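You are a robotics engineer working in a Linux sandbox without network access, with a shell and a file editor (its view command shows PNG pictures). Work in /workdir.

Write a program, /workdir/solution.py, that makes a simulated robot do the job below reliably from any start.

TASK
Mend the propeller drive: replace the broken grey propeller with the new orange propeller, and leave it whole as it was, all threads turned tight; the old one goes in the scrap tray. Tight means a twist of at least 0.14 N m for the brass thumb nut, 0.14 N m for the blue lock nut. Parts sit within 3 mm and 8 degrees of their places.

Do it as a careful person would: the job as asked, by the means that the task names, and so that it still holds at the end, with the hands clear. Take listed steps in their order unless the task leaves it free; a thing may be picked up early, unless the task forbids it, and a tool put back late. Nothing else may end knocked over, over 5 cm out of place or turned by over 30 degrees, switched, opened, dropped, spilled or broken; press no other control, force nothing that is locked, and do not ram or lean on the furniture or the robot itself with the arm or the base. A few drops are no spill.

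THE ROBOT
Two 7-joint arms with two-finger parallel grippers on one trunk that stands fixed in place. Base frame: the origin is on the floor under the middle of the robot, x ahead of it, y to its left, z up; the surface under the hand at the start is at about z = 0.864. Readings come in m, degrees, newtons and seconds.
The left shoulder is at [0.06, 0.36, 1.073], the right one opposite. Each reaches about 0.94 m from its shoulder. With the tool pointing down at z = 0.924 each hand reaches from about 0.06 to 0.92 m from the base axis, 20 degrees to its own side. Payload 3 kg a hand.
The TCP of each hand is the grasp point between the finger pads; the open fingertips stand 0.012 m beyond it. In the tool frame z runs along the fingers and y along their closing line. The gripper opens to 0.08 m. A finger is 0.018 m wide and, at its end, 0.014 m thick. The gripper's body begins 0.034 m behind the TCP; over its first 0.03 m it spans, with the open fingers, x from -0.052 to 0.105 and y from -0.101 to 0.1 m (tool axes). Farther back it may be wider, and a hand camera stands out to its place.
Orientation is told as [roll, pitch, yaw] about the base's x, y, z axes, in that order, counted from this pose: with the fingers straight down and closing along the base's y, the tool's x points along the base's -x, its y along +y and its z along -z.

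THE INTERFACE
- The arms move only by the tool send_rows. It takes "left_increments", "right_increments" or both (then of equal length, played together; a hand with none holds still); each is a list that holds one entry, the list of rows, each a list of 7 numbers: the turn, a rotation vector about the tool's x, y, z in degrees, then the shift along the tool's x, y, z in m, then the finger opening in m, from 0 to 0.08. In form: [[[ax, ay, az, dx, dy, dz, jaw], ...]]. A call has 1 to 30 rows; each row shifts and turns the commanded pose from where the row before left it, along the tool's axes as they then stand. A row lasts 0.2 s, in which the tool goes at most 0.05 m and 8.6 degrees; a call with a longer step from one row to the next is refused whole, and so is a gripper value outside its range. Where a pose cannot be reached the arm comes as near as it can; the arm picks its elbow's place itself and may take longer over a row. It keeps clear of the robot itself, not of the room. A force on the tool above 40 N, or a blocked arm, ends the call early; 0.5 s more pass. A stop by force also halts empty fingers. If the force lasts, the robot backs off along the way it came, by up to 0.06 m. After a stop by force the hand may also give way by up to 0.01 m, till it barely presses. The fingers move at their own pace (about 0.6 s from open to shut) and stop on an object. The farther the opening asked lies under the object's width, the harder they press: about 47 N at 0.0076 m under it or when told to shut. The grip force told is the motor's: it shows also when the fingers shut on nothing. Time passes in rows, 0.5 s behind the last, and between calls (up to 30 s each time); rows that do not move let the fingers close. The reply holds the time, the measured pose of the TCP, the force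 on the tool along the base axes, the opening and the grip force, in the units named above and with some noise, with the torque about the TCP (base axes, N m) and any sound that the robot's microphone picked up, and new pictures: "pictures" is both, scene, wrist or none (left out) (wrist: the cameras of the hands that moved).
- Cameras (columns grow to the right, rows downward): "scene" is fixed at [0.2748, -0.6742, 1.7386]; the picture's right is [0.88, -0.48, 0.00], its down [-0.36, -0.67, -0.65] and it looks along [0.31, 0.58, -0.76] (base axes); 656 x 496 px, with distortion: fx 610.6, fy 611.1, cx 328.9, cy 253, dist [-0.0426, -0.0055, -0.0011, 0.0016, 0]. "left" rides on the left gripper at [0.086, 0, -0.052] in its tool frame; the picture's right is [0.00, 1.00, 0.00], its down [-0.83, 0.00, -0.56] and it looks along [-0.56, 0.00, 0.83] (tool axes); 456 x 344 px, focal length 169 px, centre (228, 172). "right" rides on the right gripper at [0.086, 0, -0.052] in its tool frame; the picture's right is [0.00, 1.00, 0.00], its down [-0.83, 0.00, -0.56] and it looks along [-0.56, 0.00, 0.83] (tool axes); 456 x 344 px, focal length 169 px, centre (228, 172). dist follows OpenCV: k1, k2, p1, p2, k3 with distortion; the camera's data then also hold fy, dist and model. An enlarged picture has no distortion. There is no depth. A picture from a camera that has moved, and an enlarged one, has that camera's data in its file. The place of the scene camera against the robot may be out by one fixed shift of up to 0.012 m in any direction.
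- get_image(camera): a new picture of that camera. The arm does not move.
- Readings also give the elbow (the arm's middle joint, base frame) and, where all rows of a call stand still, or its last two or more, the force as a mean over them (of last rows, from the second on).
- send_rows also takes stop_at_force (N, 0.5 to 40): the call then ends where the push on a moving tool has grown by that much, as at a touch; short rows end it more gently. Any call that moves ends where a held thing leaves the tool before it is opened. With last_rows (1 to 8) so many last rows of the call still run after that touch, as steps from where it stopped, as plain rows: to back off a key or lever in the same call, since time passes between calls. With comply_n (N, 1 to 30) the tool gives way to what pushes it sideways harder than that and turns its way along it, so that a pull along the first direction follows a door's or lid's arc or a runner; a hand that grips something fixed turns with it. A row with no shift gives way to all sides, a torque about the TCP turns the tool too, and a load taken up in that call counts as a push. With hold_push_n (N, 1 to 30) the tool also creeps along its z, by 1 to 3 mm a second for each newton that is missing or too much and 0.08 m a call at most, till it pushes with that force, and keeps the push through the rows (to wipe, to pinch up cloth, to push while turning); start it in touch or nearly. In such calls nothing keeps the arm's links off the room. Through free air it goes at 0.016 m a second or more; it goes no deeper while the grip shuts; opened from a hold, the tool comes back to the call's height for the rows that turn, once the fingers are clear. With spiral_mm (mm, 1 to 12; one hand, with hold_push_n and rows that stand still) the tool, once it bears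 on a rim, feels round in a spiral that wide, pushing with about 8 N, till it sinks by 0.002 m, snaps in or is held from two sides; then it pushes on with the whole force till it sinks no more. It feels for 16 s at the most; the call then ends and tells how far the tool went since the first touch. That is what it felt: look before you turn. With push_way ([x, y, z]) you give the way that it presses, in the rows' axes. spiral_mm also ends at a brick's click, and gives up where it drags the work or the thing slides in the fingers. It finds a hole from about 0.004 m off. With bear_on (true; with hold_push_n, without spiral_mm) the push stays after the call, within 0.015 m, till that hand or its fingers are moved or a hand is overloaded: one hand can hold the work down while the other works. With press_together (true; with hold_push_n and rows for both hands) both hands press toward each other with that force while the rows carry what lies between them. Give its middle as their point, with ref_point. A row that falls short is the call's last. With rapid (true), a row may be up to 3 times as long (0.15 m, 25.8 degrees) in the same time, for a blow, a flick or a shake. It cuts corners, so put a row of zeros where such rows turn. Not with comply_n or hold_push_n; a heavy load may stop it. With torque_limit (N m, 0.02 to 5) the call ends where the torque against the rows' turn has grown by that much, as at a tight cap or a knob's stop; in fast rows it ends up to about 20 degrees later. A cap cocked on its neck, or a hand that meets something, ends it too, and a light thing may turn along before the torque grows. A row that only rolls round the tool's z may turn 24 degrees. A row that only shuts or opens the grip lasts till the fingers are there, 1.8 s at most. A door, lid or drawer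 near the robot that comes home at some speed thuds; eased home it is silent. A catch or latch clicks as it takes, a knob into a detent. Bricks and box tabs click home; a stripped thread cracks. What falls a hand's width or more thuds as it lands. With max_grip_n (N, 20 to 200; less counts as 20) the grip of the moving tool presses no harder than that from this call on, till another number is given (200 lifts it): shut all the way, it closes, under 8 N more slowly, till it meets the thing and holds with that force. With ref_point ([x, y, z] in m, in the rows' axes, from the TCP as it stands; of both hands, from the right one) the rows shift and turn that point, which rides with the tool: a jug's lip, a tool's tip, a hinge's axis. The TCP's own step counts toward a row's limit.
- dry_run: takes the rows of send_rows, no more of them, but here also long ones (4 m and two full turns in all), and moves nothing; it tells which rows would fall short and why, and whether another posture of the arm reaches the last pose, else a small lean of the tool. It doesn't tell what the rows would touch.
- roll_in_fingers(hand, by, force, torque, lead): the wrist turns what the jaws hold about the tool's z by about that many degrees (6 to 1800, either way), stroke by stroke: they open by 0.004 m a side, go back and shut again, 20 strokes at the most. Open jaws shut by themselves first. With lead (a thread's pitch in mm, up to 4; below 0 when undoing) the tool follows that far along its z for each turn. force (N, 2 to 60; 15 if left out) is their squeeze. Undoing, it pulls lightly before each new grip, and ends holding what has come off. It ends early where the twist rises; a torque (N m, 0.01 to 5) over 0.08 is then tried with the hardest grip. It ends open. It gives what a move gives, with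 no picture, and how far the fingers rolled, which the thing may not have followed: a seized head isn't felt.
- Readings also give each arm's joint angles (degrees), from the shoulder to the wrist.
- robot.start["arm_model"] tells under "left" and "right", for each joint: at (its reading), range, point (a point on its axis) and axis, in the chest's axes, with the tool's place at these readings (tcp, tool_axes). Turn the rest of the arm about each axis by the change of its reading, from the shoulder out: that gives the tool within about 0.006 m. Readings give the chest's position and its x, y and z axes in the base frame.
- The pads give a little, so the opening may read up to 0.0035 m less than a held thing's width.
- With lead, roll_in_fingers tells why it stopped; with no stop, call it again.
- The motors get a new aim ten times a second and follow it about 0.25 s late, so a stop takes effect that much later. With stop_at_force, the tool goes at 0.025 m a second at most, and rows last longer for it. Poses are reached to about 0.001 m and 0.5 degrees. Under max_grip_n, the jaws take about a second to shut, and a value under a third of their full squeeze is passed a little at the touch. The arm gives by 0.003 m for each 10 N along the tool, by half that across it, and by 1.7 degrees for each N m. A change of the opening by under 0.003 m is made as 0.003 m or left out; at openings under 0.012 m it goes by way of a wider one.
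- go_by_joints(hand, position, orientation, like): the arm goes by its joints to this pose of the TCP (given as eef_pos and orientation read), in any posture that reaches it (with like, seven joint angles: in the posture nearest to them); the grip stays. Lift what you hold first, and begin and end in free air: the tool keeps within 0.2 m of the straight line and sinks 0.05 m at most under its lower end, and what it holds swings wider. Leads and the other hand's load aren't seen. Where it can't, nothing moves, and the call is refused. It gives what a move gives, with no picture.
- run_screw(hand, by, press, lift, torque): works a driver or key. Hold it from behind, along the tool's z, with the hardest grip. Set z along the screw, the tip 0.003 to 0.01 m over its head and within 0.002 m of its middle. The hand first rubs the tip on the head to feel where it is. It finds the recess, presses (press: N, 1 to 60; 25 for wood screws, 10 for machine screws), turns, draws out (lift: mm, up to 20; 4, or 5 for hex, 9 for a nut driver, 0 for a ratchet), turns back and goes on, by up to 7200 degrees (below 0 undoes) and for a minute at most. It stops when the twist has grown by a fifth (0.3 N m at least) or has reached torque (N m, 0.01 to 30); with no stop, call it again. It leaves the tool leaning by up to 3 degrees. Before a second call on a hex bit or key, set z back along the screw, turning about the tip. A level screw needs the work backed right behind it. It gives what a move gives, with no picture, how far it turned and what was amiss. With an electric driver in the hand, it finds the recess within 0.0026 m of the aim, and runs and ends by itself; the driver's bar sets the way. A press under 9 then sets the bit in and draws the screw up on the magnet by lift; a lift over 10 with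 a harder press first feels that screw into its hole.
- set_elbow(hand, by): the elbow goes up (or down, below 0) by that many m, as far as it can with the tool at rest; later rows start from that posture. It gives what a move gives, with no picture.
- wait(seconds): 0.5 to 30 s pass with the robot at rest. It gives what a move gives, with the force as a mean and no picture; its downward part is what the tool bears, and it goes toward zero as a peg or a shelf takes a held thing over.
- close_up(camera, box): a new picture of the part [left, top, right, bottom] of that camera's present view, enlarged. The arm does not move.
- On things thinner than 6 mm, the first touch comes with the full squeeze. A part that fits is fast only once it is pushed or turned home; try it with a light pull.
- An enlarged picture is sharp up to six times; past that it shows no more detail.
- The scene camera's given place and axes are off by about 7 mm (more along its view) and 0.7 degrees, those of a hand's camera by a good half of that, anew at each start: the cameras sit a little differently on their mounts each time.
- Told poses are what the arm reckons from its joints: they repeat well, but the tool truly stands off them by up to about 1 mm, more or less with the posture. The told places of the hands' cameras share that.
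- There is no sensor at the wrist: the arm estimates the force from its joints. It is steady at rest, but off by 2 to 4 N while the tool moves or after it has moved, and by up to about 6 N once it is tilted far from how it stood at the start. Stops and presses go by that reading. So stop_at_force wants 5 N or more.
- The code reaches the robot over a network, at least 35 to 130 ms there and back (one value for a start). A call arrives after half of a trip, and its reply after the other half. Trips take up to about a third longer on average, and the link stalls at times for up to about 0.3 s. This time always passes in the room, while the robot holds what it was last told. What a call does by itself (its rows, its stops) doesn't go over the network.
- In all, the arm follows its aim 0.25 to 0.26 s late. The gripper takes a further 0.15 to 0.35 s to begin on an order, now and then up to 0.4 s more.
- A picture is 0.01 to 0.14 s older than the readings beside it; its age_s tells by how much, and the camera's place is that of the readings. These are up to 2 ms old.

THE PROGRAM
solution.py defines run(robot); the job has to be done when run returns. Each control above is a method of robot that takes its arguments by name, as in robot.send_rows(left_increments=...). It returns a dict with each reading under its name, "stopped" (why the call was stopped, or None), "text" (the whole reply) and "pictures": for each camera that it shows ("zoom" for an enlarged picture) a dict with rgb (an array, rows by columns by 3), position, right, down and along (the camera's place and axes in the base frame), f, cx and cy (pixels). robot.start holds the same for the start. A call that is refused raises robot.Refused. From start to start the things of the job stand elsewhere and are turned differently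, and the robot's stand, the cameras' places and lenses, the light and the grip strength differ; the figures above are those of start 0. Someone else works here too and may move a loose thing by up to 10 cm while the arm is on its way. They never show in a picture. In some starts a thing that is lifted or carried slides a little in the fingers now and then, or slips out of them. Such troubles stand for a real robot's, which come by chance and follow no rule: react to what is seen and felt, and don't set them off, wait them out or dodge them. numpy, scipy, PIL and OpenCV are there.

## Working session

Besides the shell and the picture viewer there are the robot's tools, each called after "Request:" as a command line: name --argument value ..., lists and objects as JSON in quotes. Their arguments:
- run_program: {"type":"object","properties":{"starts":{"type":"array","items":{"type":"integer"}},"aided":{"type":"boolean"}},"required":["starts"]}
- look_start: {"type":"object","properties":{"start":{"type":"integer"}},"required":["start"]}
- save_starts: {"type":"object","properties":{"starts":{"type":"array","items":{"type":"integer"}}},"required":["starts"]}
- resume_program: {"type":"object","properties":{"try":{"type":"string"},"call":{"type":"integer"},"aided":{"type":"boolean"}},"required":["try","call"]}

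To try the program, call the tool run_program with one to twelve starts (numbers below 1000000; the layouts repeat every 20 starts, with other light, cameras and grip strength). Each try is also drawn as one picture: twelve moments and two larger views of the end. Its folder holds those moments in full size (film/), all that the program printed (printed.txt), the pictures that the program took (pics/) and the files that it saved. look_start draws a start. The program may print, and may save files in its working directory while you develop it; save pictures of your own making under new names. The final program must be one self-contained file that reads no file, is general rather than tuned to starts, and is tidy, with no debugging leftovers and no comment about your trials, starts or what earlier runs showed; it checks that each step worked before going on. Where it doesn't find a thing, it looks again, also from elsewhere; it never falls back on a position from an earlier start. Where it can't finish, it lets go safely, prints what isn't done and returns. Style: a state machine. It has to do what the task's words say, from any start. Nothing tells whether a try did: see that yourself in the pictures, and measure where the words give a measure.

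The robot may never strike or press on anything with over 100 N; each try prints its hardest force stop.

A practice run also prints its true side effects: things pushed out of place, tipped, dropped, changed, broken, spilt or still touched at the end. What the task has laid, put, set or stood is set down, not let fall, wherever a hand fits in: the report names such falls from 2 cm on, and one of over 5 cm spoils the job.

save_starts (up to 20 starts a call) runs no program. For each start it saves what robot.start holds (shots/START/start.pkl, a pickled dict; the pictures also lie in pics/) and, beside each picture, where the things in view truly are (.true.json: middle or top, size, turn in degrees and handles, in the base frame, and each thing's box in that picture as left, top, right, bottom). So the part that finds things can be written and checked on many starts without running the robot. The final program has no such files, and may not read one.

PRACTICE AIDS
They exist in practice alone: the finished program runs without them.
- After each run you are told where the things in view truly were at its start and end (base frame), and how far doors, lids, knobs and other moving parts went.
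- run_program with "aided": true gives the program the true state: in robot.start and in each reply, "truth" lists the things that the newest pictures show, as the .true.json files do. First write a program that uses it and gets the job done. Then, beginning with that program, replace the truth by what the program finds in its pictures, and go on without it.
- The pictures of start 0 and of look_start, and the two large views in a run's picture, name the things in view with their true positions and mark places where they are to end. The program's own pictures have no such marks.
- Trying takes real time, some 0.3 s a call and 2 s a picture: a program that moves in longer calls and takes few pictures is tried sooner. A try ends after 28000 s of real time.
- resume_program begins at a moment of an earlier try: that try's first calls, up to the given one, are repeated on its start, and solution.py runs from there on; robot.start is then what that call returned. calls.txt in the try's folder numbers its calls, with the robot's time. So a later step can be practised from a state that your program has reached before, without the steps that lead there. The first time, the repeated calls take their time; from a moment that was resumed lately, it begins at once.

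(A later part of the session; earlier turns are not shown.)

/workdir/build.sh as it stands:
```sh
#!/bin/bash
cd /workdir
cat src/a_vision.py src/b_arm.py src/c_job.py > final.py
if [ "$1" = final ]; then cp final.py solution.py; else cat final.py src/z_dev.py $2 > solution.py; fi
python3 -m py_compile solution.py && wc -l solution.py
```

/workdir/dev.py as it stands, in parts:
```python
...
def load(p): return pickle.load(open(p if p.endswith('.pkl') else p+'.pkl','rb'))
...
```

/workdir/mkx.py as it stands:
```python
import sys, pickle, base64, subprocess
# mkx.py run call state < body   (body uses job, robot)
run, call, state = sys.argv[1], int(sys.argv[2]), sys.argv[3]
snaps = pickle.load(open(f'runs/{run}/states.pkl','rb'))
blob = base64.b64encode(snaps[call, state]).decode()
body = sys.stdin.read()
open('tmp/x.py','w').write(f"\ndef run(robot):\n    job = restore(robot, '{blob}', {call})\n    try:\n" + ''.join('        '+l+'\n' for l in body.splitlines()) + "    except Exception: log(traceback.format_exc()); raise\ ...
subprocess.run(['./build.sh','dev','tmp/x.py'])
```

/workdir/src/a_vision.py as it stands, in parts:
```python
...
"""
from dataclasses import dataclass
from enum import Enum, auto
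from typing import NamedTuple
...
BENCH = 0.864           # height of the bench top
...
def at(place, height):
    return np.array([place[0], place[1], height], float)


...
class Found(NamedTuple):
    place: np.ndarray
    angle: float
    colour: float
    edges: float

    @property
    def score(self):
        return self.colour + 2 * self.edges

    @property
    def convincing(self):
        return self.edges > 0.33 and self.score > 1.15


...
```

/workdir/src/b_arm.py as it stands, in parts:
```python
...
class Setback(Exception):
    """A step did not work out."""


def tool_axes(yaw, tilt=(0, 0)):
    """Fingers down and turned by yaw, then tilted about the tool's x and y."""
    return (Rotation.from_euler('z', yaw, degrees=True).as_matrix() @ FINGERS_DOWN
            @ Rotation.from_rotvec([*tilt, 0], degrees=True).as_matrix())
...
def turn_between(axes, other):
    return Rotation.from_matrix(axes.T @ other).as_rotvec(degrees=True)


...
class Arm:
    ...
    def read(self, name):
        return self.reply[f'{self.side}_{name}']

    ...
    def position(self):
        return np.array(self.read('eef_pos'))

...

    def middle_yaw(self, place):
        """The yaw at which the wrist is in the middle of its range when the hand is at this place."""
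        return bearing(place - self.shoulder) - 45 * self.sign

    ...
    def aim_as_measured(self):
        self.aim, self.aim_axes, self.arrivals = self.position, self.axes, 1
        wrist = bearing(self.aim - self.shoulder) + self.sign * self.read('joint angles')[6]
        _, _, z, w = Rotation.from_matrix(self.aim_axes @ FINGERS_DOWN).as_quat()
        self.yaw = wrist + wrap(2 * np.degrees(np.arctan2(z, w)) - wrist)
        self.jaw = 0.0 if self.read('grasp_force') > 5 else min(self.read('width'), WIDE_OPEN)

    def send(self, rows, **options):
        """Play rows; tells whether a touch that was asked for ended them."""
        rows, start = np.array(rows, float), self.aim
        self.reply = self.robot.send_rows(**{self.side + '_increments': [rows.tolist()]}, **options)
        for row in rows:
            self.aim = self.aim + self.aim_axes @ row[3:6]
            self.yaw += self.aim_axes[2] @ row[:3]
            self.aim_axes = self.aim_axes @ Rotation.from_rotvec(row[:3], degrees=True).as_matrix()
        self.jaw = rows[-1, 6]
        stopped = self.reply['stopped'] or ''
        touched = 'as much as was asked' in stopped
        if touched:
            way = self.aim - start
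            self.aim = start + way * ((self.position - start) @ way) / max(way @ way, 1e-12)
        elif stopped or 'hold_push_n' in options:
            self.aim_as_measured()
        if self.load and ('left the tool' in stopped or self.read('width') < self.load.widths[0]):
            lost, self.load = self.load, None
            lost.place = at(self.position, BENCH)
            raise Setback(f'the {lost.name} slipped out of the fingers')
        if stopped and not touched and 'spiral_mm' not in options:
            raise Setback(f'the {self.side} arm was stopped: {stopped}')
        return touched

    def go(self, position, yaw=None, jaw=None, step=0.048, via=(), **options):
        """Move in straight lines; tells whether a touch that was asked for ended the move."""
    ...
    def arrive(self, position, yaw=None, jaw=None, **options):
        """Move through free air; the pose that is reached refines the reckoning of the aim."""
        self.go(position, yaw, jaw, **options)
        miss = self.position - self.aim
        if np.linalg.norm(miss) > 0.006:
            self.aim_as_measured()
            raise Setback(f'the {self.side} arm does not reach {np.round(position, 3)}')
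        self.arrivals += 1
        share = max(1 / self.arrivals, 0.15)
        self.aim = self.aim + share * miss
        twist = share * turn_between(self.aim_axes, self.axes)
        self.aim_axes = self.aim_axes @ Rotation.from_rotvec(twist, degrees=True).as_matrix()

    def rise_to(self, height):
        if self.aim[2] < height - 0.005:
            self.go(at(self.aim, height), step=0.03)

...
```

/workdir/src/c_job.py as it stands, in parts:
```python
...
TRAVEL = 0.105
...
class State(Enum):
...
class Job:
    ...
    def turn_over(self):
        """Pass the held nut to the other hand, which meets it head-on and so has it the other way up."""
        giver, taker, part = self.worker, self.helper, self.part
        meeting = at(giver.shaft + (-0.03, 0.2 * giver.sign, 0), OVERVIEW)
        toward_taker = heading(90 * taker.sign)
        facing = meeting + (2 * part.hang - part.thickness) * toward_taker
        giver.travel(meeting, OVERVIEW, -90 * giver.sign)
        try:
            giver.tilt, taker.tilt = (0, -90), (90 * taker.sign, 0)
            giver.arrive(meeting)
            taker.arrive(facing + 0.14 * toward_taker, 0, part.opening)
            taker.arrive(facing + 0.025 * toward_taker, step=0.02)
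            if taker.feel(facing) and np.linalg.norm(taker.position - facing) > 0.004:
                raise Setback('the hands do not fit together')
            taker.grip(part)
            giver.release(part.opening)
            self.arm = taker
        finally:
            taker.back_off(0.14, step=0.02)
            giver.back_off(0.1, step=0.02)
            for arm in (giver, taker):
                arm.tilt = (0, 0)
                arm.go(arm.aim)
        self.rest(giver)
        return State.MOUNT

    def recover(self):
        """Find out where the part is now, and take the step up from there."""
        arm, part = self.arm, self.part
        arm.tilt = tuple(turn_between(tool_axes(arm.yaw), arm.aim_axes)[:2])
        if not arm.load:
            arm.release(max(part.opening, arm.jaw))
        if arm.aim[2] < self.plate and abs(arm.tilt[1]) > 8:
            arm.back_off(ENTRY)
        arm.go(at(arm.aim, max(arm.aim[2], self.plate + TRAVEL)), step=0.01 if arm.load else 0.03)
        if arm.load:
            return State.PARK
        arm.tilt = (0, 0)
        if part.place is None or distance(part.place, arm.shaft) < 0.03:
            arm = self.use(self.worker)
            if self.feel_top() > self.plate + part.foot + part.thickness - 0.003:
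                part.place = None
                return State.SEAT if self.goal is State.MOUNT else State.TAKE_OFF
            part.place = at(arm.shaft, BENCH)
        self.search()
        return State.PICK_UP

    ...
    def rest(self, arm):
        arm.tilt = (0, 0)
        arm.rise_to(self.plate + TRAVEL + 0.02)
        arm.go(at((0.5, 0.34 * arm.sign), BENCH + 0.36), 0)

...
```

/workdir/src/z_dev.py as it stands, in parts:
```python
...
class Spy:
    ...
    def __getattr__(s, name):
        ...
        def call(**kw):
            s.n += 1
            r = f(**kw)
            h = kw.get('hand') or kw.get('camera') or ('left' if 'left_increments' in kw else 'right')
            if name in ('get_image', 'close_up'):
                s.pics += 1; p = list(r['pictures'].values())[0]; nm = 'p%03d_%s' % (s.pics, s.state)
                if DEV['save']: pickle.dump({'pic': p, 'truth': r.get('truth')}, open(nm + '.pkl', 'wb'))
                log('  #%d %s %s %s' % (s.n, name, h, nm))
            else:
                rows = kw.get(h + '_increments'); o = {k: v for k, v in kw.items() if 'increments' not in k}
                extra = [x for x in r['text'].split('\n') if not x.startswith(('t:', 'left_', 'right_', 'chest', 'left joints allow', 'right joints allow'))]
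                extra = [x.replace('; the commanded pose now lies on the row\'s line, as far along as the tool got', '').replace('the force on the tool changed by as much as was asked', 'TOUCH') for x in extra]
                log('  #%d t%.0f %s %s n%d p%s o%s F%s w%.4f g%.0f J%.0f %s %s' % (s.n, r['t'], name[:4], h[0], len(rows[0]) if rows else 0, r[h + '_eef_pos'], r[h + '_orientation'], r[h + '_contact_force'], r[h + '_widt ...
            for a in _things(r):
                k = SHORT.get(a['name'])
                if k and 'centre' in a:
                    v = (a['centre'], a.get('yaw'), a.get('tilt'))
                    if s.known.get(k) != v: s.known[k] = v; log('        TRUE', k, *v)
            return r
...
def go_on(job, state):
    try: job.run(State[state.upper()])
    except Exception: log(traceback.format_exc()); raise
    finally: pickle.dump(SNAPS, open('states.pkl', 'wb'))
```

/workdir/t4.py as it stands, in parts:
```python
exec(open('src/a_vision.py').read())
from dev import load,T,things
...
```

```bash
cd /workdir && sed -n 1,100p runs/020_start7/log.txt | cut -c1-330; python3 - <<'E'
import pickle
s=pickle.load(open('shots/0/start.pkl','rb')) if __import__('os').path.exists('shots/0/start.pkl') else None
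import pprint
pprint.pprint(s['arm_model'])
E
```

```text
STATE turn_over brass thumb nut call 293
  #294 t475 send l n9 p[0.7767, 0.3245, 1.1442] o[0.2, 0.0, -90.5] F[-2.8, -1.1, 0.1] w0.0258 g39 J-85  
        TRUE new [0.675, 0.019, 0.982] -90.0 0
        TRUE cone [0.731, 0.617, 0.901] -89.0 0
        TRUE old [0.647, 0.38, 0.874] -91.0 0
        TRUE tray [0.645, 0.36, 0.875] -90.0 0
        TRUE leaf [0.793, -0.307, 0.997] -83.0 0
  #295 t476 send l n4 p[0.644, 0.2185, 1.1434] o[0.1, 0.1, -90.1] F[0.0, -0.7, 0.3] w0.0258 g38 J-75  
  #296 t479 send l n13 p[0.6442, 0.219, 1.1448] o[103.0, -89.8, 166.9] F[-2.6, -0.3, -1.2] w0.0258 g38 J-127  
  #297 t483 send r n13 p[0.6437, 0.0637, 1.1465] o[89.7, -0.2, 0.2] F[3.6, 1.5, -1.9] w0.0437 g0 J-34  
  #298 t485 send r n6 p[0.6442, 0.1785, 1.144] o[90.0, -0.4, -0.1] F[3.1, 0.9, -3.4] w0.0437 g0 J-31  
  #299 t488 send r n13 p[0.644, 0.2033, 1.1449] o[90.3, 0.1, 0.0] F[3.7, 2.3, -1.9] w0.0437 g0 J-30 {'stop_at_force': 5} 
  #300 t489 send r n1 p[0.6443, 0.2034, 1.1444] o[90.2, 0.1, -0.1] F[3.4, 2.3, -1.7] w0.0258 g38 J-30 {'max_grip_n': 200} 
  #301 t490 send l n1 p[0.6442, 0.2186, 1.1447] o[70.2, -89.9, -160.3] F[-0.8, 1.4, -1.7] w0.0427 g0 J-126  
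  #302 t493 send r n8 p[0.6454, 0.0635, 1.1428] o[90.2, 0.1, 0.0] F[3.4, 1.6, -2.5] w0.0258 g38 J-34  
  #303 t495 send l n6 p[0.644, 0.319, 1.144] o[56.1, -89.8, -146.1] F[-1.2, -0.1, -0.7] w0.0427 g0 J-126  
  #304 t498 send l n13 p[0.6447, 0.3189, 1.145] o[0.1, 0.0, -89.9] F[0.0, -1.0, 1.4] w0.0427 g0 J-85  
  #305 t501 send r n13 p[0.645, 0.0638, 1.1439] o[0.0, 0.1, -0.1] F[-0.6, -0.1, 1.1] w0.0258 g38 J25  
  #306 t503 send l n4 p[0.644, 0.3188, 1.1444] o[0.0, -0.3, 0.4] F[-0.8, 0.4, 0.8] w0.0427 g0 J5  
  #307 t504 send l n4 p[0.4995, 0.3403, 1.224] o[0.0, -0.2, 0.0] F[-0.5, 0.1, 0.5] w0.0427 g0 J1  
STATE mount brass thumb nut call 307
     POSTURE [0.675 0.02  1.052] [90.  0.] room 0.021
  #308 t506 send r n4 p[0.6453, 0.0633, 1.1435] o[-0.1, -0.3, 89.6] F[-0.9, -0.7, -1.0] w0.0258 g39 J-61  
  #309 t506 send r n1 p[0.6454, 0.0635, 1.1431] o[0.0, -0.1, 89.7] F[-0.2, -0.3, -0.1] w0.0258 g38 J-61  
  #310 t508 send r n5 p[0.6751, 0.0213, 1.0514] o[0.0, -0.1, 89.7] F[0.5, 0.5, -0.2] w0.0258 g37 J-67  
  #311 t512 send r n17 p[0.6752, 0.0209, 1.0072] o[0.0, -0.1, 89.7] F[-0.4, 0.4, 1.1] w0.0258 g38 J-68 {'stop_at_force': 6} ['stopped in row 17 (right hand): TOUCH']
  #312 t513 send r n2 p[0.6752, 0.0208, 1.0072] o[0.0, -0.1, 89.7] F[-0.1, 0.6, 1.0] w0.0258 g38 J-68 {'stop_at_force': 6} ['stopped in row 2 (right hand): TOUCH']
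  #313 t514 send r n1 p[0.6752, 0.0208, 1.0072] o[0.0, -0.1, 89.7] F[-0.3, 0.5, 0.8] w0.0427 g0 J-68  
  #314 t515 send r n3 p[0.6751, 0.0213, 1.0275] o[0.0, -0.1, 89.7] F[0.1, -0.7, -0.7] w0.0427 g0 J-68  
STATE seat brass thumb nut call 314
  #315 t516 send r n3 p[0.6752, 0.021, 1.103] o[0.0, -0.1, 89.7] F[0.4, -0.6, -0.3] w0.0427 g0 J-66  
  #316 t518 send r n4 p[0.6752, 0.021, 1.1024] o[0.4, 0.0, -0.3] F[1.8, -0.5, 0.6] w0.0427 g0 J20  
  #317 t521 send r n9 p[0.5018, -0.3387, 1.2239] o[0.3, 0.0, 0.3] F[0.7, -1.1, -1.1] w0.0427 g0 J24  
  #318 t522 send l n4 p[0.4996, 0.3402, 1.2244] o[-0.1, 0.1, -91.0] F[-1.0, 0.2, 0.1] w0.0157 g0 J-86  
  #319 t526 send l n9 p[0.6739, 0.0195, 1.083] o[-0.1, 0.0, -90.4] F[-2.5, -0.8, 0.8] w0.0157 g0 J-60  
  #320 t527 send l n1 p[0.674, 0.0183, 1.0831] o[-0.1, 0.0, -90.4] F[-3.5, 0.5, 0.1] w0.0157 g0 J-59  
  #321 t528 send l n3 p[0.674, 0.0181, 1.0343] o[-0.1, 0.0, -90.4] F[-1.3, -0.7, 2.4] w0.0157 g0 J-59  
  #322 t531 send l n13 p[0.6737, 0.0181, 1.0171] o[-0.1, 0.0, -90.4] F[-1.5, -0.5, 4.0] w0.0157 g0 J-59 {'stop_at_force': 5} ['stopped in row 12 (left hand): TOUCH']
  #323 t532 send l n4 p[0.6738, 0.0182, 1.0171] o[-0.1, 0.0, -90.4] F[-1.1, -0.4, 2.7] w0.0158 g0 J-59 {'stop_at_force': 5} ['stopped in row 3 (left hand): TOUCH']
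        TRUE new [0.675, 0.02, 0.982] -90.0 0
     TOP brass thumb nut 1.0051 seated 1.0053 shaft [0.6746 0.0189 0.976 ]
  #324 t534 send l n1 p[0.6736, 0.0185, 1.0201] o[-0.1, 0.0, -90.4] F[-2.4, 0.2, 2.2] w0.0428 g0 J-59  
  #325 t534 send l n1 p[0.6737, 0.0185, 1.02] o[-0.1, 0.0, -90.4] F[-2.5, 0.2, 2.3] w0.0428 g0 J-59  
  #326 t535 send l n2 p[0.6736, 0.0185, 1.0072] o[-0.1, 0.0, -90.4] F[-2.4, -0.4, 1.4] w0.0428 g0 J-59  
  #327 t537 send l n7 p[0.6741, 0.0189, 1.0069] o[-0.2, 0.1, 70.4] F[-1.4, -0.7, -0.6] w0.0349 g0 J94  
  #328 t538 send l n1 p[0.6741, 0.0189, 1.0068] o[-0.2, 0.1, 69.8] F[-1.3, -0.5, -0.6] w0.0260 g38 J94 {'max_grip_n': 200} 
  #329 t542 send l n14 p[0.6745, 0.0187, 1.0075] o[0.0, 0.0, 141.6] F[2.1, 0.0, 0.4] w0.0260 g38 J-180  
  #330 t544 send l n1 p[0.6745, 0.0185, 1.0074] o[-0.1, 0.1, 141.5] F[-1.6, -0.3, 0.2] w0.0342 g0 J-180  
  #331 t546 send l n9 p[0.674, 0.0192, 1.0073] o[0.0, -0.1, -13.5] F[-0.8, 0.1, 0.4] w0.0342 g0 J15  
  #332 t547 send l n1 p[0.674, 0.0186, 1.0071] o[0.0, -0.1, -14.1] F[-1.0, -0.4, -0.1] w0.0342 g0 J15  
  #333 t554 roll l n0 p[0.6737, 0.0185, 1.007] o[-0.2, 0.2, -74.0] F[-1.7, 0.3, -0.5] w0.0414 g0 J-42 {'hand': 'left', 'by': 60, 'force': 15, 'torque': 0.17, 'lead': 1.25} ['fingers rolled: 60.0', 'strokes: 1']
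        TRUE new [0.675, 0.019, 0.982] -90.0 0
  #334 t554 send l n1 p[0.6737, 0.0185, 1.007] o[-0.2, 0.2, -74.0] F[-1.7, 0.3, -0.4] w0.0414 g0 J-42  
  #335 t555 send l n3 p[0.6737, 0.0189, 1.0271] o[0.2, -0.1, -74.0] F[-3.1, -0.6, 1.3] w0.0414 g0 J-42  
STATE take_off brass thumb nut call 335
  #336 t557 send l n3 p[0.6744, 0.0197, 1.0271] o[0.3, 0.0, -90.5] F[-1.0, -0.8, 1.8] w0.0164 g0 J-57  
  #337 t557 send l n1 p[0.6744, 0.0197, 1.0273] o[0.3, 0.0, -90.4] F[-1.1, -1.0, 1.9] w0.0164 g0 J-57  
  #338 t560 send l n9 p[0.6751, 0.0192, 1.017] o[0.3, 0.0, -90.4] F[-1.7, -1.6, 2.0] w0.0162 g0 J-57 {'stop_at_force': 5} ['stopped in row 8 (left hand): TOUCH']
  #339 t561 send l n4 p[0.675, 0.0192, 1.017] o[0.3, 0.0, -90.4] F[-1.1, -1.7, 1.5] w0.0162 g0 J-57 {'stop_at_force': 5} ['stopped in row 3 (left hand): TOUCH']
     TOP brass thumb nut 1.0050 seated 1.0053 shaft [0.6746 0.0189 0.976 ]
  #340 t562 send l n1 p[0.6751, 0.0191, 1.0201] o[0.3, 0.0, -90.4] F[-1.9, -1.7, 0.2] w0.0423 g0 J-57  
  #341 t563 send l n1 p[0.6751, 0.0192, 1.0201] o[0.3, 0.0, -90.4] F[-2.0, -1.8, 0.4] w0.0423 g0 J-57  
  #342 t564 send l n2 p[0.6748, 0.019, 1.0079] o[0.3, 0.0, -90.4] F[-2.0, 1.5, -0.3] w0.0423 g0 J-57  
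  #343 t566 send l n6 p[0.6744, 0.0194, 1.0068] o[-0.1, 0.2, 141.7] F[-2.0, -1.9, 0.6] w0.0423 g0 J-178  
  #344 t566 send l n1 p[0.6748, 0.0195, 1.0072] o[-0.1, 0.3, 142.0] F[-2.0, -1.9, 1.1] w0.0423 g0 J-178  
  #345 t568 send l n1 p[0.6748, 0.0195, 1.0072] o[-0.1, 0.3, 142.0] F[-2.0, -2.1, 1.1] w0.0260 g39 J-178 {'max_grip_n': 200} 
        TRUE new [0.675, 0.02, 0.982] -90.0 0
  #346 t571 send l n12 p[0.6749, 0.0186, 1.0079] o[-0.3, 0.0, 70.2] F[-1.4, -2.3, 1.3] w0.0260 g38 J96  
  #347 t572 send l n2 p[0.6748, 0.0188, 1.0113] o[-0.3, 0.1, 70.0] F[-1.9, -1.7, 0.0] w0.0260 g38 J96  
  #348 t573 send l n3 p[0.6749, 0.0189, 1.0252] o[-0.3, 0.1, 70.0] F[-2.5, -2.4, -1.0] w0.0260 g38 J96  
  #349 t574 send l n3 p[0.6749, 0.0199, 1.0527] o[-0.3, 0.1, 70.0] F[-1.9, -0.3, 0.9] w0.0260 g38 J96  
STATE turn_over brass thumb nut call 349
  #350 t576 send l n4 p[0.6741, 0.0198, 1.1439] o[-0.2, 0.0, 70.0] F[-2.3, -1.1, 1.8] w0.0260 g38 J97  
  #351 t578 send l n7 p[0.6743, 0.0192, 1.1439] o[0.3, -0.1, -89.8] F[-2.7, 0.8, 1.4] w0.0260 g38 J-58  
  #352 t580 send l n5 p[0.6442, 0.2194, 1.1438] o[0.4, -0.2, -89.7] F[-1.2, -1.4, 0.4] w0.0260 g38 J-76  
  #353 t583 send l n12 p[0.6445, 0.2191, 1.1441] o[142.6, -89.8, 127.3] F[-2.0, 0.7, -0.6] w0.0260 g38 J-127  
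  #354 t586 send r n13 p[0.6439, 0.064, 1.1466] o[90.5, -0.1, 0.3] F[3.8, 2.1, -2.0] w0.0427 g0 J-12  
  #355 t588 send r n6 p[0.6428, 0.178, 1.1459] o[90.5, -0.1, 0.4] F[3.0, 1.2, -1.4] w0.0427 g0 J-11  
  #356 t591 send r n13 p[0.6429, 0.1905, 1.1472] o[90.4, -0.2, -0.1] F[4.1, 1.8, -0.8] w0.0427 g0 J-2 {'stop_at_force': 5} ['right hand out of reach, approached as far as the arm can: row 9 (row 9: joint 1 at its end (1 is at the shoulder); short by 0.004 m and 1.0 degrees)']
  #357 t593 send r n1 p[0.6429, 0.1905, 1.1472] o[90.4, -0.2, -0.1] F[4.1, 1.7, -0.8] w0.0000 g29 J-2 {'max_grip_n': 200} 
  #358 t594 send r n1 p[0.6429, 0.1905, 1.1471] o[90.4, -0.2, -0.1] F[4.1, 1.8, -0.8] w0.0428 g0 J-2  
  #359 t596 send r n8 p[0.6417, 0.0514, 1.1464] o[90.4, -0.2, -0.1] F[3.5, 2.6, -2.2] w0.0428 g0 J-3  
  #360 t598 send l n6 p[0.6443, 0.3198, 1.1439] o[117.9, -89.9, 152.0] F[-2.9, 0.4, -1.2] w0.0260 g38 J-126  
  #361 t601 send l n13 p[0.6454, 0.3197, 1.1444] o[0.2, 0.1, -90.1] F[-1.9, -1.7, 0.4] w0.0260 g37 J-86  
  #362 t604 send r n13 p[0.642, 0.0512, 1.1464] o[13.7, -0.1, -0.1] F[-0.4, 0.2, -0.1] w0.0428 g0 J58  ['right hand out of reach, approached as far as the arm can: row 12 (row 12: joint 1 at its end (1 is at the shoulder); short by 0.0 m and 7.0 degrees)']
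SETBACK the fingers missed the brass thumb nut
STATE recover brass thumb nut call 362
  #363 t605 send l n1 p[0.6449, 0.3197, 1.144] o[0.1, -0.1, -90.1] F[-1.7, 0.2, 0.9] w0.0260 g38 J-86  
STATE park brass thumb nut call 363
     POSTURE [0.76  0.328 0.877] [-90.   0.] room 0.024
  #364 t608 send l n9 p[0.7609, 0.3287, 0.8988] o[0.2, -0.1, -90.1] F[-0.3, -1.7, 0.4] w0.0260 g38 J-87  
  #365 t610 send l n15 p[0.7603, 0.329, 0.8782] o[0.1, -0.1, -90.1] F[-1.2, 1.2, 3.0] w0.0260 g38 J-87 {'stop_at_force': 5} ['stopped in row 12 (left hand): TOUCH']
  #366 t612 send l n5 p[0.7602, 0.3286, 0.8782] o[0.1, -0.1, -90.1] F[-1.7, 1.0, 3.1] w0.0260 g38 J-87 {'stop_at_force': 5} ['stopped in row 3 (left hand): TOUCH']
  #367 t613 send l n1 p[0.7602, 0.3286, 0.8782] o[0.1, -0.1, -90.1] F[-1.4, 0.8, 2.9] w0.0430 g0 J-87  
  #368 t614 send l n3 p[0.7601, 0.3287, 0.8982] o[0.1, -0.1, -90.1] F[0.7, -0.2, 0.1] w0.0430 g0 J-87  
  #369 t615 send l n3 p[0.7595, 0.3284, 0.9686] o[0.1, -0.1, -90.1] F[-2.1, -0.6, 1.0] w0.0430 g0 J-87  
  #370 t617 send l n4 p[0.7598, 0.3284, 0.9687] o[0.2, -0.1, 0.4] F[-2.0, -1.6, 0.5] w0.0430 g0 J-1  
  #371 t617 send l n1 p[0.7598, 0.3283, 0.9687] o[0.2, 0.0, -0.1] F[-1.4, -1.0, 0.8] w0.0430 g0 J-2  
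  #372 close_up left p001_park_brass
        TRUE brass [0.76, 0.33, 0.869] 178.0 180
{'left': {'at': [3.23, -23.26, 5.7, 118.91, 2.25, 84.25, 8.22],
          'axis': [[0.0, 0.0, -1.0],
                   [0.0563, 0.9984, 0.0],
                   [0.3943, -0.0222, -0.9187],
                   [0.1471, 0.9884, 0.0392],
                   [-0.9847, 0.1425, 0.1001],
                   [0.1433, 0.9897, 0.0001],
                   [-0.0001, -0.0001, 1.0]],
          'point': [[0.06, 0.36, 0.0],
                    [0.06, 0.36, 0.0],
                    [-0.0646, 0.367, 0.2903],
                    [0.0102, 0.3546, 0.3227],
                    [0.3961, 0.2955, 0.3663],
                    [0.3961, 0.2955, 0.3663],
                    [0.4832, 0.2829, 0.2593]],
          'range': [[-164.0, 164.0],
                    [-99.0, 99.0],
                    [-164.0, 164.0],
                    [6.0, 174.0],
                    [-164.0, 164.0],
                    [-33.0, 179.0],
                    [-209.0, 119.0]],
          'slides': [False, False, False, False, False, False, False],
          'tcp': [0.4832, 0.2829, 0.1593],
          'tool_axes': [[-1.0, 0.0002, -0.0001],
                        [0.0002, 1.0, 0.0001],
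                        [0.0001, 0.0001, -1.0]]},
 'right': {'at': [5.51, 0.74, 3.73, 92.11, -0.11, 87.08, 9.26],
           'axis': [[0.0, 0.0, 1.0],
                    [-0.0959, 0.9954, 0.0],
                    [0.0129, 0.0012, 0.9999],
                    [-0.1606, 0.987, 0.0008],
                    [0.9858, 0.1604, -0.0498],
                    [-0.1607, 0.987, -0.0011],
                    [0.0013, -0.0009, -1.0]],
           'point': [[0.06, -0.36, 0.0],
                     [0.06, -0.36, 0.0],
                     [0.0641, -0.3596, 0.316],
                     [0.1455, -0.3464, 0.3149],
                     [0.5281, -0.2842, 0.3782],
                     [0.5281, -0.2842, 0.3782],
                     [0.6151, -0.2701, 0.2713]],
           'range': [[-164.0, 164.0],
                     [-99.0, 99.0],
                     [-164.0, 164.0],
                     [6.0, 174.0],
                     [-164.0, 164.0],
                     [-33.0, 179.0],
                     [-209.0, 119.0]],
           'slides': [False, False, False, False, False, False, False],
           'tcp': [0.6153, -0.2702, 0.1713],
           'tool_axes': [[-1.0, 0.0002, -0.0013],
                         [0.0002, 1.0, -0.0009],
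                         [0.0013, -0.0009, -1.0]]}}
```

```bash
cd /workdir && grep -l "out of reach" runs/*/log.txt; grep -c "out of reach" runs/019*/log.txt; ls runs/019_start7 | head -30; head -c 1500 runs/019_start7/calls.txt
```

```text
runs/018_start12/log.txt
runs/018_start13/log.txt
runs/020_start7/log.txt
runs/019_start12/log.txt:0
runs/019_start7/log.txt:0
calls.txt
film
film.png
log.txt
p001_survey.pkl
p002_survey.pkl
p003_measure.pkl
p004_measure.pkl
p005_measure.pkl
p006_measure.pkl
p007_measure.pkl
p008_park_spinner.pkl
p009_park_blue.pkl
p010_park_brass.pkl
p011_park_washer.pkl
p012_take_off_old.pkl
p013_scrap_old.pkl
p014_pick_up_new.pkl
p015_pick_up_new.pkl
p016_pick_up_washer.pkl
p017_pick_up_brass.pkl
p018_pick_up_blue.pkl
p019_pick_up_spinner.pkl
pics
printed.txt
solution.py
states.pkl
1 1.0 s send_rows
2 1.9 s send_rows
3 2.0 s get_image
4 2.1 s get_image
5 8.6 s send_rows
6 8.6 s close_up
7 10.9 s send_rows
8 11.7 s send_rows
9 11.8 s close_up
10 14.2 s send_rows
11 17.3 s send_rows
12 19.2 s send_rows
13 19.3 s close_up
14 21.7 s send_rows
15 22.5 s send_rows
16 22.6 s close_up
17 24.9 s send_rows
18 24.9 s close_up
19 26.4 s send_rows
20 27.1 s send_rows
21 27.9 s send_rows
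22 29.5 s send_rows
23 31.7 s send_rows
24 32.8 s send_rows
25 34.5 s send_rows
26 36.7 s send_rows
27 38.2 s send_rows
28 42.6 s send_rows
29 45.8 s send_rows
30 47.1 s send_rows
31 48.3 s send_rows
32 49.4 s send_rows
33 50.4 s send_rows
34 51.1 s send_rows
35 51.2 s close_up
36 52.7 s send_rows
37 56.0 s send_rows
38 56.7 s send_rows
39 57.9 s send_rows
40 59.9 s send_rows
41 61.2 s send_rows
42 61.9 s send_rows
43 63.2 s send_rows
44 64.0 s send_rows
45 64.9 s send_rows
46 66.3 s send_rows
47 67.4 s send_rows
48 68.8 s send_rows
49 69.6 s send_rows
50 71.0 s send_rows
51 72.2 s send_rows
52 72.9 s send_rows
53 73.7 s send_rows
54 74.7 s send_rows
55 77.2 s send_rows
56 78.0 s send_rows
57 79.1 s send_rows
58 82.1 s send_rows
59 83.1 s send_rows
60 86.7 s send_rows
61 87.4 s send_rows
62 88.6 s send_rows
63 91.6 s send_rows
64 92.6 s send_rows
65 96.2 s send_rows
66 96.9 s send_rows
67 98.1 s send_rows
68 101.0 s send_rows
69 102.0 s send_rows
70 105.8 s send_rows
71 106.6 s send_rows
72 107.7 s send_rows
73 110.7 s send_rows
74 111.6 s send_rows
75 115.4 s send_rows
76 116.2 s se
```

```bash
cd /workdir && grep -h "out of reach" runs/018_start1[23]/log.txt | cut -c1-330 | head -8
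python3 - <<'E'
import re
p='src/b_arm.py'; s=open(p).read()
s=s.replace('''    """A step did not work out."""
''','''    """A step did not work out."""


class OutOfReach(Setback):
    """The arm did not get to where it was sent."""
''')
s=s.replace('''        touched = 'as much as was asked' in stopped
        if touched:
''','''        touched, fell_short = 'as much as was asked' in stopped, 'out of reach' in self.reply['text']
        miss = np.linalg.norm(self.position - self.aim) + 0.001 * np.linalg.norm(turn_between(self.axes, self.aim_axes))
        if touched:
''')
s=s.replace('''        elif stopped or 'hold_push_n' in options:
''','''        elif stopped or fell_short or 'hold_push_n' in options:
''')
s=s.replace('''            raise Setback(f'the {self.side} arm was stopped: {stopped}')
''','''            raise Setback(f'the {self.side} arm was stopped: {stopped}')
        if fell_short and not touched and miss > 0.005:
            raise OutOfReach(f'the {self.side} arm does not reach its aim')
''')
s=s.replace('''            raise Setback(f'the {self.side} arm does not reach {np.round(position, 3)}')''','''            raise OutOfReach(f'the {self.side} arm stays short of its aim')''')
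s=s.replace('''    def rise_to(self, height):''','''    def untwist(self, position):
        """Go by the joints to this position, with the fingers down and the elbow upright."""
        self.reply = self.robot.go_by_joints(hand=self.side, position=position.tolist(), orientation=[0, 0, 0],
                                             like=self.robot.start['arm_model'][self.side]['at'])
        self.aim_as_measured()

    def rise_to(self, height):''')
s=s.replace('''    def middle_yaw(self, place):''','''    @property
    def twisted(self):
        """Whether the elbow has strayed, which takes the joints near to their ends."""
        return abs(self.read('joint angles')[2]) > 60

    def middle_yaw(self, place):''')
open(p,'w').write(s)

p='src/c_job.py'; s=open(p).read()
s=s.replace('''        arm.tilt = (0, 0)
        arm.rise_to(self.plate + TRAVEL + 0.02)
        arm.go(at((0.5, 0.34 * arm.sign), BENCH + 0.36), 0)
''','''        place, arm.tilt = at((0.5, 0.34 * arm.sign), BENCH + 0.36), (0, 0)
        with suppress(OutOfReach):
            arm.rise_to(self.plate + TRAVEL + 0.02)
            arm.go(place, 0)
        if arm.twisted:
            arm.untwist(place)
''')
s=s.replace('''        if arm.load:
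            return State.PARK
        arm.tilt = (0, 0)
''','''        for other in self.arms:
            if other is not arm or (arm.twisted and not arm.load):
                self.rest(other)
        if arm.load:
            return State.PARK
        arm.tilt = (0, 0)
''')
open(p,'w').write(s)
p='src/a_vision.py'; s=open(p).read()
s=s.replace('from dataclasses import dataclass\n','from contextlib import suppress\nfrom dataclasses import dataclass\n')
open(p,'w').write(s)
p='src/z_dev.py'; s=open(p).read()
s=s.replace("g%.0f J%.0f %s %s'","g%.0f J%s %s %s'").replace("r[h + '_joint angles'][6], o","'/'.join('%.0f' % x for x in r[h + '_joint angles']), o")
open(p,'w').write(s)
E
cat tmp/x.py | cut -c1-150
python3 mkx.py 019_start7 293 mount <<'E'
go_on(job,'turn_over')
E
```

```text
  #287 t417 send l n2 p[0.8282, 0.2575, 1.0803] o[0.1, 0.0, -90.0] F[-0.3, -0.9, 0.2] w0.0286 g42 J-82  ['left hand out of reach, approached as far as the arm can: row 1 (row 1: the arm is stretched; short by 0.01 m and 0.0 degrees)']
  #288 t419 send l n1 p[0.8289, 0.2623, 1.0805] o[0.1, -0.1, -90.0] F[0.0, 0.8, -0.8] w0.0286 g42 J-82  ['left hand out of reach, approached as far as the arm can: row 1 (row 1: the arm is stretched; short by 0.034 m and 0.0 degrees)']
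  #289 t420 send l n1 p[0.8267, 0.2628, 1.0898] o[0.3, -0.1, -90.0] F[1.9, 0.3, -0.1] w0.0286 g42 J-82  ['left hand out of reach, approached as far as the arm can: row 1 (row 1: the arm is stretched; short by 0.011 m and 0.0 degrees)']
  #23 t34 send r n8 p[0.6707, 0.0251, 1.2056] o[0.0, 0.2, -179.8] F[-0.3, -1.1, 0.6] w0.0802 g0 J-143  ['right hand out of reach, approached as far as the arm can: row 5 (row 5: the arm is stretched; short by 0.012 m and 0.0 degrees)']

def run(robot):
    job = restore(robot, 'eJxs3H/IP8lh2HdFPivuEYwRAiMmzsVRLoo6dVQ3lRVlMWf8h2yUraO6rTDHxpyU3EVRNNZPdzBicYVJBiMLI6zCYA7XXO106iqqqzrt1BEGI/zH4KrGqKYM5uqa
    try:
        job.steps = job.steps[:1]
        go_on(job, 'turn_over')
    except Exception: log(traceback.format_exc()); raise
    finally: pickle.dump(SNAPS, open('states.pkl', 'wb'))
1436 solution.py
```

Request:
resume_program --try "019_start7" --call 293 --aided true

```text
start 7: the program ran to its end; ended at 1137 s after 379 calls; force stops 0; side effects: none; picture: runs/021_start7/film.png
truly, at the start (base frame, m): new orange propeller middle [0.63, -0.28, 0.89], turned -90.0 degrees; spinner cone middle [0.675, 0.02, 1.013], turned -90.0 degrees; broken grey propeller middle [0.675, 0.038, 0.982], turned -90.0 degrees; scrap tray top [0.645, 0.36, 0.868], turned -90.0 degrees; scrap tray middle [0.645, 0.36, 0.875], turned -90.0 degrees; propeller leaflet middle [0.793, -0.307, 0.997], turned -83.0 degrees
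truly, at the end (base frame, m): new orange propeller middle [0.675, 0.02, 0.982], turned -92.0 degrees; propeller washer middle [0.676, 0.02, 0.991], turned 58.0 degrees; brass thumb nut middle [0.675, 0.02, 0.998], turned 33.0 degrees; blue lock nut middle [0.776, 0.401, 0.869], turned 52.0 degrees; spinner cone middle [0.731, 0.617, 0.901], turned -89.0 degrees; broken grey propeller middle [0.647, 0.38, 0.874], turned -91.0 degrees; scrap tray top [0.645, 0.36, 0.868], turned -90.0 degrees; scrap tray middle [0.645, 0.36, 0.875], turned -90.0 degrees; propeller leaflet middle [0.793, -0.307, 0.997], turned -83.0 degrees
truly, parts that move: upper left workbench drawer slides from 0 (shut) to 300 (open) mm: 0 at the start, 0 to 0 on the way, 0 at the end; lower left workbench drawer slides from 0 (shut) to 300 (open) mm: 0 at the start, 0 to 0 on the way, 0 at the end; upper right workbench drawer slides from 0 (shut) to 300 (open) mm: 0 at the start, 0 to 0 on the way, 0 at the end; lower right workbench drawer slides from 0 (shut) to 300 (open) mm: 0 at the start, 0 to 0 on the way, 0 at the end
The brass thumb nut spins freely on its seat: it has to be turned over.
TURN_OVER: the right arm does not reach its aim
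The brass thumb nut spins freely on its seat: it has to be turned over.
TURN_OVER: the right arm does not reach its aim
The brass thumb nut spins freely on its seat: it has to be turned over.
TURN_OVER: the right arm does not reach its aim
The brass thumb nut spins freely on its seat: it has to be turned over.
TURN_OVER: the right arm does not reach its aim
The brass thumb nut spins freely on its seat: it has to be turned over.
TURN_OVER: the right arm does not reach its aim
The brass thumb nut spins freely on its seat: it has to be turned over.
Not done: fit the brass thumb nut; fit the blue lock nut; fit the spinner cone
```

```bash
cd /workdir && sed -n 1,100p runs/021_start7/log.txt | grep -v TRUE | cut -c1-300 | awk 'NR<32 || NR>62'
```

```text
STATE turn_over brass thumb nut call 293
  #294 t475 send l n9 p[0.7767, 0.3245, 1.1442] o[0.2, 0.0, -90.5] F[-2.6, -1.3, 0.3] w0.0258 g39 J-4/33/11/61/-6/86/-85  
  #295 t476 send l n4 p[0.6433, 0.2186, 1.1441] o[-0.2, -0.1, -89.9] F[-0.8, -1.1, 1.1] w0.0258 g38 J-1/7/16/99/-2/74/-75  
  #296 t479 send l n12 p[0.6436, 0.218, 1.1447] o[127.6, -89.7, 142.5] F[-2.3, 0.3, -0.9] w0.0258 g38 J-19/15/13/112/84/93/-127  
  #297 t483 send r n13 p[0.6433, 0.0647, 1.1456] o[89.8, -0.2, -0.1] F[4.0, 1.9, -2.0] w0.0437 g0 J45/23/-26/103/110/78/-34  
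  #298 t486 send r n6 p[0.6446, 0.1777, 1.145] o[90.2, -0.4, 0.2] F[2.7, 2.0, -2.6] w0.0437 g0 J50/32/-22/89/115/69/-31  
  #299 t489 send r n13 p[0.6449, 0.2021, 1.1453] o[90.2, -0.4, 0.2] F[4.4, 1.6, -3.0] w0.0437 g0 J50/35/-21/84/116/67/-30 {'stop_at_force': 5} 
  #300 t490 send r n1 p[0.6439, 0.2024, 1.1442] o[89.7, 0.1, 0.1] F[4.3, 1.6, -1.4] w0.0258 g38 J50/35/-21/85/116/66/-29 {'max_grip_n': 200} 
  #301 t492 send l n1 p[0.644, 0.2183, 1.1438] o[122.5, -90.0, 147.6] F[-1.2, 0.1, -1.1] w0.0427 g0 J-19/15/13/112/84/93/-126  
  #302 t494 send r n8 p[0.6449, 0.0619, 1.1448] o[89.8, 0.2, 0.1] F[4.5, 2.6, -1.7] w0.0258 g38 J45/23/-26/103/109/78/-34  
  #303 t496 send l n6 p[0.644, 0.3187, 1.1439] o[72.1, -90.0, -162.0] F[-1.7, 0.8, -1.0] w0.0427 g0 J-25/18/8/107/78/103/-126  
  #304 t499 send l n13 p[0.6442, 0.3189, 1.1446] o[0.3, -0.1, -89.9] F[-2.2, 1.4, 1.8] w0.0427 g0 J-6/4/11/102/-1/73/-85  
  #305 t502 send r n13 p[0.6449, 0.0627, 1.145] o[0.1, -0.3, -0.2] F[-0.1, -1.7, -1.2] w0.0258 g38 J60/40/-43/58/26/90/25  
  #306 t504 send l n4 p[0.6438, 0.319, 1.1441] o[-0.1, -0.1, 0.3] F[-1.6, -0.5, 1.9] w0.0427 g0 J-3/4/8/102/-0/73/5  
  #307 t505 send l n4 p[0.5, 0.3399, 1.2239] o[-0.1, -0.3, -0.2] F[-1.1, 0.1, 0.3] w0.0427 g0 J-4/-22/5/119/2/82/0  
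STATE mount brass thumb nut call 307
     POSTURE [0.675 0.02  1.052] [90.  0.] room 0.021
  #308 t506 send r n4 p[0.6445, 0.0623, 1.1451] o[0.0, 0.1, 89.6] F[-0.5, -0.1, -2.1] w0.0258 g38 J54/37/-30/58/18/89/-61  
  #309 t507 send r n1 p[0.6445, 0.0623, 1.145] o[0.0, 0.1, 89.6] F[-1.0, -0.5, -1.7] w0.0258 g38 J54/37/-30/58/18/89/-61  
  #310 t509 send r n5 p[0.6751, 0.0201, 1.053] o[0.0, 0.1, 89.6] F[0.8, -1.0, -0.4] w0.0258 g38 J53/37/-31/72/19/75/-67  
  #311 t514 send r n17 p[0.6747, 0.0201, 1.0082] o[0.0, 0.1, 89.6] F[0.0, 0.3, 1.3] w0.0258 g38 J53/38/-30/77/19/70/-68 {'stop_at_force': 6} ['stopped in row 17 (right hand): TOUCH']
  #312 t515 send r n2 p[0.6746, 0.0201, 1.0082] o[0.0, 0.1, 89.6] F[-0.2, 0.0, 2.0] w0.0258 g38 J53/38/-30/77/19/70/-68 {'stop_at_force': 6} ['stopped in row 2 (right hand): TOUCH']
  #313 t516 send r n1 p[0.6746, 0.0201, 1.0082] o[0.0, 0.1, 89.6] F[0.0, 0.0, 1.3] w0.0427 g0 J53/38/-30/77/19/70/-68  
  #314 t517 send r n3 p[0.6744, 0.0205, 1.0279] o[0.0, 0.1, 89.6] F[1.0, 0.3, -0.1] w0.0427 g0 J53/38/-30/75/18/72/-67  
STATE seat brass thumb nut call 314
  #315 t518 send r n3 p[0.6743, 0.0201, 1.102] o[0.0, 0.1, 89.6] F[0.8, 0.1, -0.8] w0.0427 g0 J51/36/-29/66/17/82/-66  
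  #316 t520 send r n4 p[0.6748, 0.0196, 1.1023] o[0.1, -0.2, -0.5] F[0.4, 0.3, -0.3] w0.0427 g0 J58/40/-42/66/26/83/21  
  #317 t522 send r n9 p[0.4998, -0.3403, 1.2232] o[0.2, -0.4, 0.1] F[-0.6, 0.2, -1.6] w0.0427 g0 J63/-35/-45/118/-24/88/24  
  #318 t523 send l n4 p[0.4997, 0.3403, 1.2239] o[0.3, -0.2, -91.3] F[-2.1, -0.1, 0.8] w0.0157 g0 J10/-22/-6/119/-2/82/-87  
  #319 t526 send l n9 p[0.6733, 0.0172, 1.0831] o[0.0, -0.1, -90.7] F[-2.0, 1.0, 2.4] w0.0157 g0 J24/29/8/77/-4/75/-60  
  #320 t526 send l n1 p[0.6732, 0.0174, 1.0829] o[0.1, -0.2, -90.6] F[-0.7, 0.0, 1.3] w0.0157 g0 J24/28/8/77/-4/74/-60  
```

```bash
cd /workdir && sed -i "s/return abs(self.read('joint angles')\[2\]) > 60/return abs(self.read('joint angles')[4]) > 12/" src/b_arm.py && sed -i 's/"""Whether the elbow has strayed, which takes the joints near to their ends."""/"""Whether the elbow has strayed to a side, as the forearm'"'"'s roll tells with the fingers down."""/' src/b_arm.py && grep -n -A3 "def twisted" src/b_arm.py; sed -n 62,100p runs/021_start7/log.txt | grep -v TRUE | cut -c1-260 | tail -26; python3 mkx.py 019_start7 293 mount <<'E'
go_on(job,'turn_over')
E
```

```text
80:    def twisted(self):
81-        """Whether the elbow has strayed to a side, as the forearm's roll tells with the fingers down."""
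82-        return abs(self.read('joint angles')[4]) > 12
83-
  #325 t534 send l n1 p[0.6737, 0.0179, 1.0197] o[0.1, -0.2, -90.6] F[-1.6, 0.5, 1.1] w0.0428 g0 J23/30/8/84/-4/66/-59  
  #326 t535 send l n2 p[0.6739, 0.0178, 1.0068] o[0.1, -0.2, -90.6] F[-0.5, 0.3, 0.5] w0.0428 g0 J23/31/8/85/-4/65/-59  
  #327 t537 send l n7 p[0.6742, 0.0184, 1.0079] o[0.1, 0.3, 70.5] F[-0.9, 0.4, 1.1] w0.0349 g0 J41/32/-16/84/9/66/94  
  #328 t538 send l n1 p[0.6738, 0.0177, 1.0075] o[0.2, 0.3, 69.7] F[-1.7, 0.6, 1.4] w0.0260 g38 J41/32/-15/84/9/66/94 {'max_grip_n': 200} 
  #329 t541 send l n14 p[0.675, 0.0185, 1.0078] o[-0.2, 0.1, 141.4] F[2.5, 0.3, 3.3] w0.0260 g38 J7/34/29/84/-17/66/-180  
  #330 t543 send l n1 p[0.6736, 0.0178, 1.007] o[-0.2, 0.1, 141.9] F[-0.3, 0.2, 2.5] w0.0350 g0 J7/34/29/84/-17/66/-180  
  #331 t545 send l n9 p[0.6741, 0.0182, 1.0077] o[-0.2, -0.3, -13.6] F[-2.3, 0.7, -0.4] w0.0350 g0 J32/30/-3/85/2/64/14  
  #332 t546 send l n1 p[0.6739, 0.0179, 1.0076] o[-0.2, -0.3, -14.2] F[-2.5, 0.3, 0.0] w0.0350 g0 J32/30/-3/85/2/64/14  
  #333 t553 roll l n0 p[0.6741, 0.0186, 1.0078] o[0.1, -0.2, -74.1] F[-1.1, -0.4, 0.3] w0.0412 g0 J22/31/9/85/-5/65/-42 {'hand': 'left', 'by': 60, 'force': 15, 'torque': 0.17, 'lead': 1.25} ['fingers rolled: 60.0', 'strokes: 1']
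  #334 t553 send l n1 p[0.6741, 0.0186, 1.0078] o[0.1, -0.2, -74.1] F[-1.2, -0.4, 0.3] w0.0412 g0 J22/31/9/85/-5/65/-42  
  #335 t555 send l n3 p[0.6742, 0.019, 1.0274] o[-0.3, 0.0, -74.1] F[-1.1, 1.3, 0.3] w0.0412 g0 J22/30/10/83/-5/68/-42  
STATE take_off brass thumb nut call 335
  #336 t556 send l n3 p[0.6742, 0.0187, 1.0275] o[-0.2, 0.1, -90.7] F[-0.7, -1.6, 1.0] w0.0162 g0 J20/30/12/82/-6/68/-58  
  #337 t556 send l n1 p[0.6742, 0.0188, 1.0275] o[-0.2, 0.1, -90.5] F[-0.2, -1.7, 1.5] w0.0162 g0 J20/30/12/82/-6/68/-58  
  #338 t559 send l n10 p[0.6747, 0.0188, 1.0169] o[-0.2, 0.1, -90.5] F[-1.3, -0.6, 1.9] w0.0162 g0 J20/31/12/83/-7/67/-58 {'stop_at_force': 5} ['stopped in row 9 (left hand): TOUCH']
  #339 t560 send l n4 p[0.6748, 0.0187, 1.0169] o[-0.2, 0.0, -90.5] F[-1.4, -0.8, 2.0] w0.0162 g0 J20/31/12/83/-7/67/-58 {'stop_at_force': 5} ['stopped in row 3 (left hand): TOUCH']
     TOP brass thumb nut 1.0049 seated 1.0053 shaft [0.6746 0.0189 0.976 ]
  #340 t561 send l n1 p[0.6745, 0.0189, 1.0198] o[-0.2, 0.1, -90.5] F[-0.9, -0.1, 0.9] w0.0421 g0 J20/31/12/83/-7/67/-58  
  #341 t562 send l n1 p[0.6744, 0.0189, 1.0198] o[-0.2, 0.1, -90.5] F[-0.9, 0.0, 0.9] w0.0421 g0 J20/31/12/83/-7/67/-58  
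  #342 t563 send l n2 p[0.6746, 0.019, 1.0071] o[-0.2, 0.1, -90.5] F[-1.8, -1.2, 1.4] w0.0421 g0 J20/31/12/84/-7/66/-58  
  #343 t565 send l n6 p[0.675, 0.0194, 1.007] o[0.2, -0.1, 141.6] F[-0.8, 1.5, 0.5] w0.0421 g0 J4/35/33/84/-20/67/-179  
  #344 t566 send l n1 p[0.6741, 0.019, 1.0074] o[0.0, 0.0, 142.0] F[-2.1, 0.4, 1.2] w0.0421 g0 J4/35/33/84/-20/67/-178  
  #345 t567 send l n1 p[0.6742, 0.019, 1.0074] o[0.0, 0.0, 142.0] F[-1.9, 0.6, 1.3] w0.0260 g38 J4/35/33/84/-20/67/-178 {'max_grip_n': 200} 
  #346 t570 send l n12 p[0.6747, 0.0193, 1.0083] o[0.1, 0.1, 70.2] F[-1.1, -1.0, 0.8] w0.0260 g38 J37/31/-11/84/6/65/96  
  #347 t571 send l n2 p[0.6746, 0.0196, 1.011] o[0.1, 0.0, 70.0] F[-1.7, -1.3, -0.2] w0.0260 g38 J37/31/-11/84/6/66/96  
1436 solution.py
```

Request:
resume_program --try "019_start7" --call 293 --aided true

```text
start 7: the program ran to its end; ended at 939 s after 244 calls; force stops 0; side effects: none; picture: runs/022_start7/film.png
truly, at the start (base frame, m): new orange propeller middle [0.63, -0.28, 0.89], turned -90.0 degrees; spinner cone middle [0.675, 0.02, 1.013], turned -90.0 degrees; broken grey propeller middle [0.675, 0.038, 0.982], turned -90.0 degrees; scrap tray top [0.645, 0.36, 0.868], turned -90.0 degrees; scrap tray middle [0.645, 0.36, 0.875], turned -90.0 degrees; propeller leaflet middle [0.793, -0.307, 0.997], turned -83.0 degrees
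truly, at the end (base frame, m): new orange propeller middle [0.675, 0.019, 0.982], turned -90.0 degrees; brass thumb nut middle [0.675, 0.02, 0.999], turned -90.0 degrees; blue lock nut middle [0.675, 0.02, 1.01], turned 51.0 degrees; spinner cone middle [0.675, 0.02, 1.013], turned -89.0 degrees; broken grey propeller middle [0.647, 0.38, 0.874], turned -91.0 degrees; scrap tray top [0.645, 0.36, 0.868], turned -90.0 degrees; scrap tray middle [0.645, 0.36, 0.875], turned -90.0 degrees; propeller leaflet middle [0.793, -0.307, 0.997], turned -83.0 degrees
truly, parts that move: upper left workbench drawer slides from 0 (shut) to 300 (open) mm: 0 at the start, 0 to 0 on the way, 0 at the end; lower left workbench drawer slides from 0 (shut) to 300 (open) mm: 0 at the start, 0 to 0 on the way, 0 at the end; upper right workbench drawer slides from 0 (shut) to 300 (open) mm: 0 at the start, 0 to 0 on the way, 0 at the end; lower right workbench drawer slides from 0 (shut) to 300 (open) mm: 0 at the start, 0 to 0 on the way, 0 at the end; vice jaw slides from 0 (shut) to 80 (open) mm: 0 at the start, 0 to 0 on the way, 0 at the end
The brass thumb nut spins freely on its seat: it has to be turned over.
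The propeller is replaced.
```

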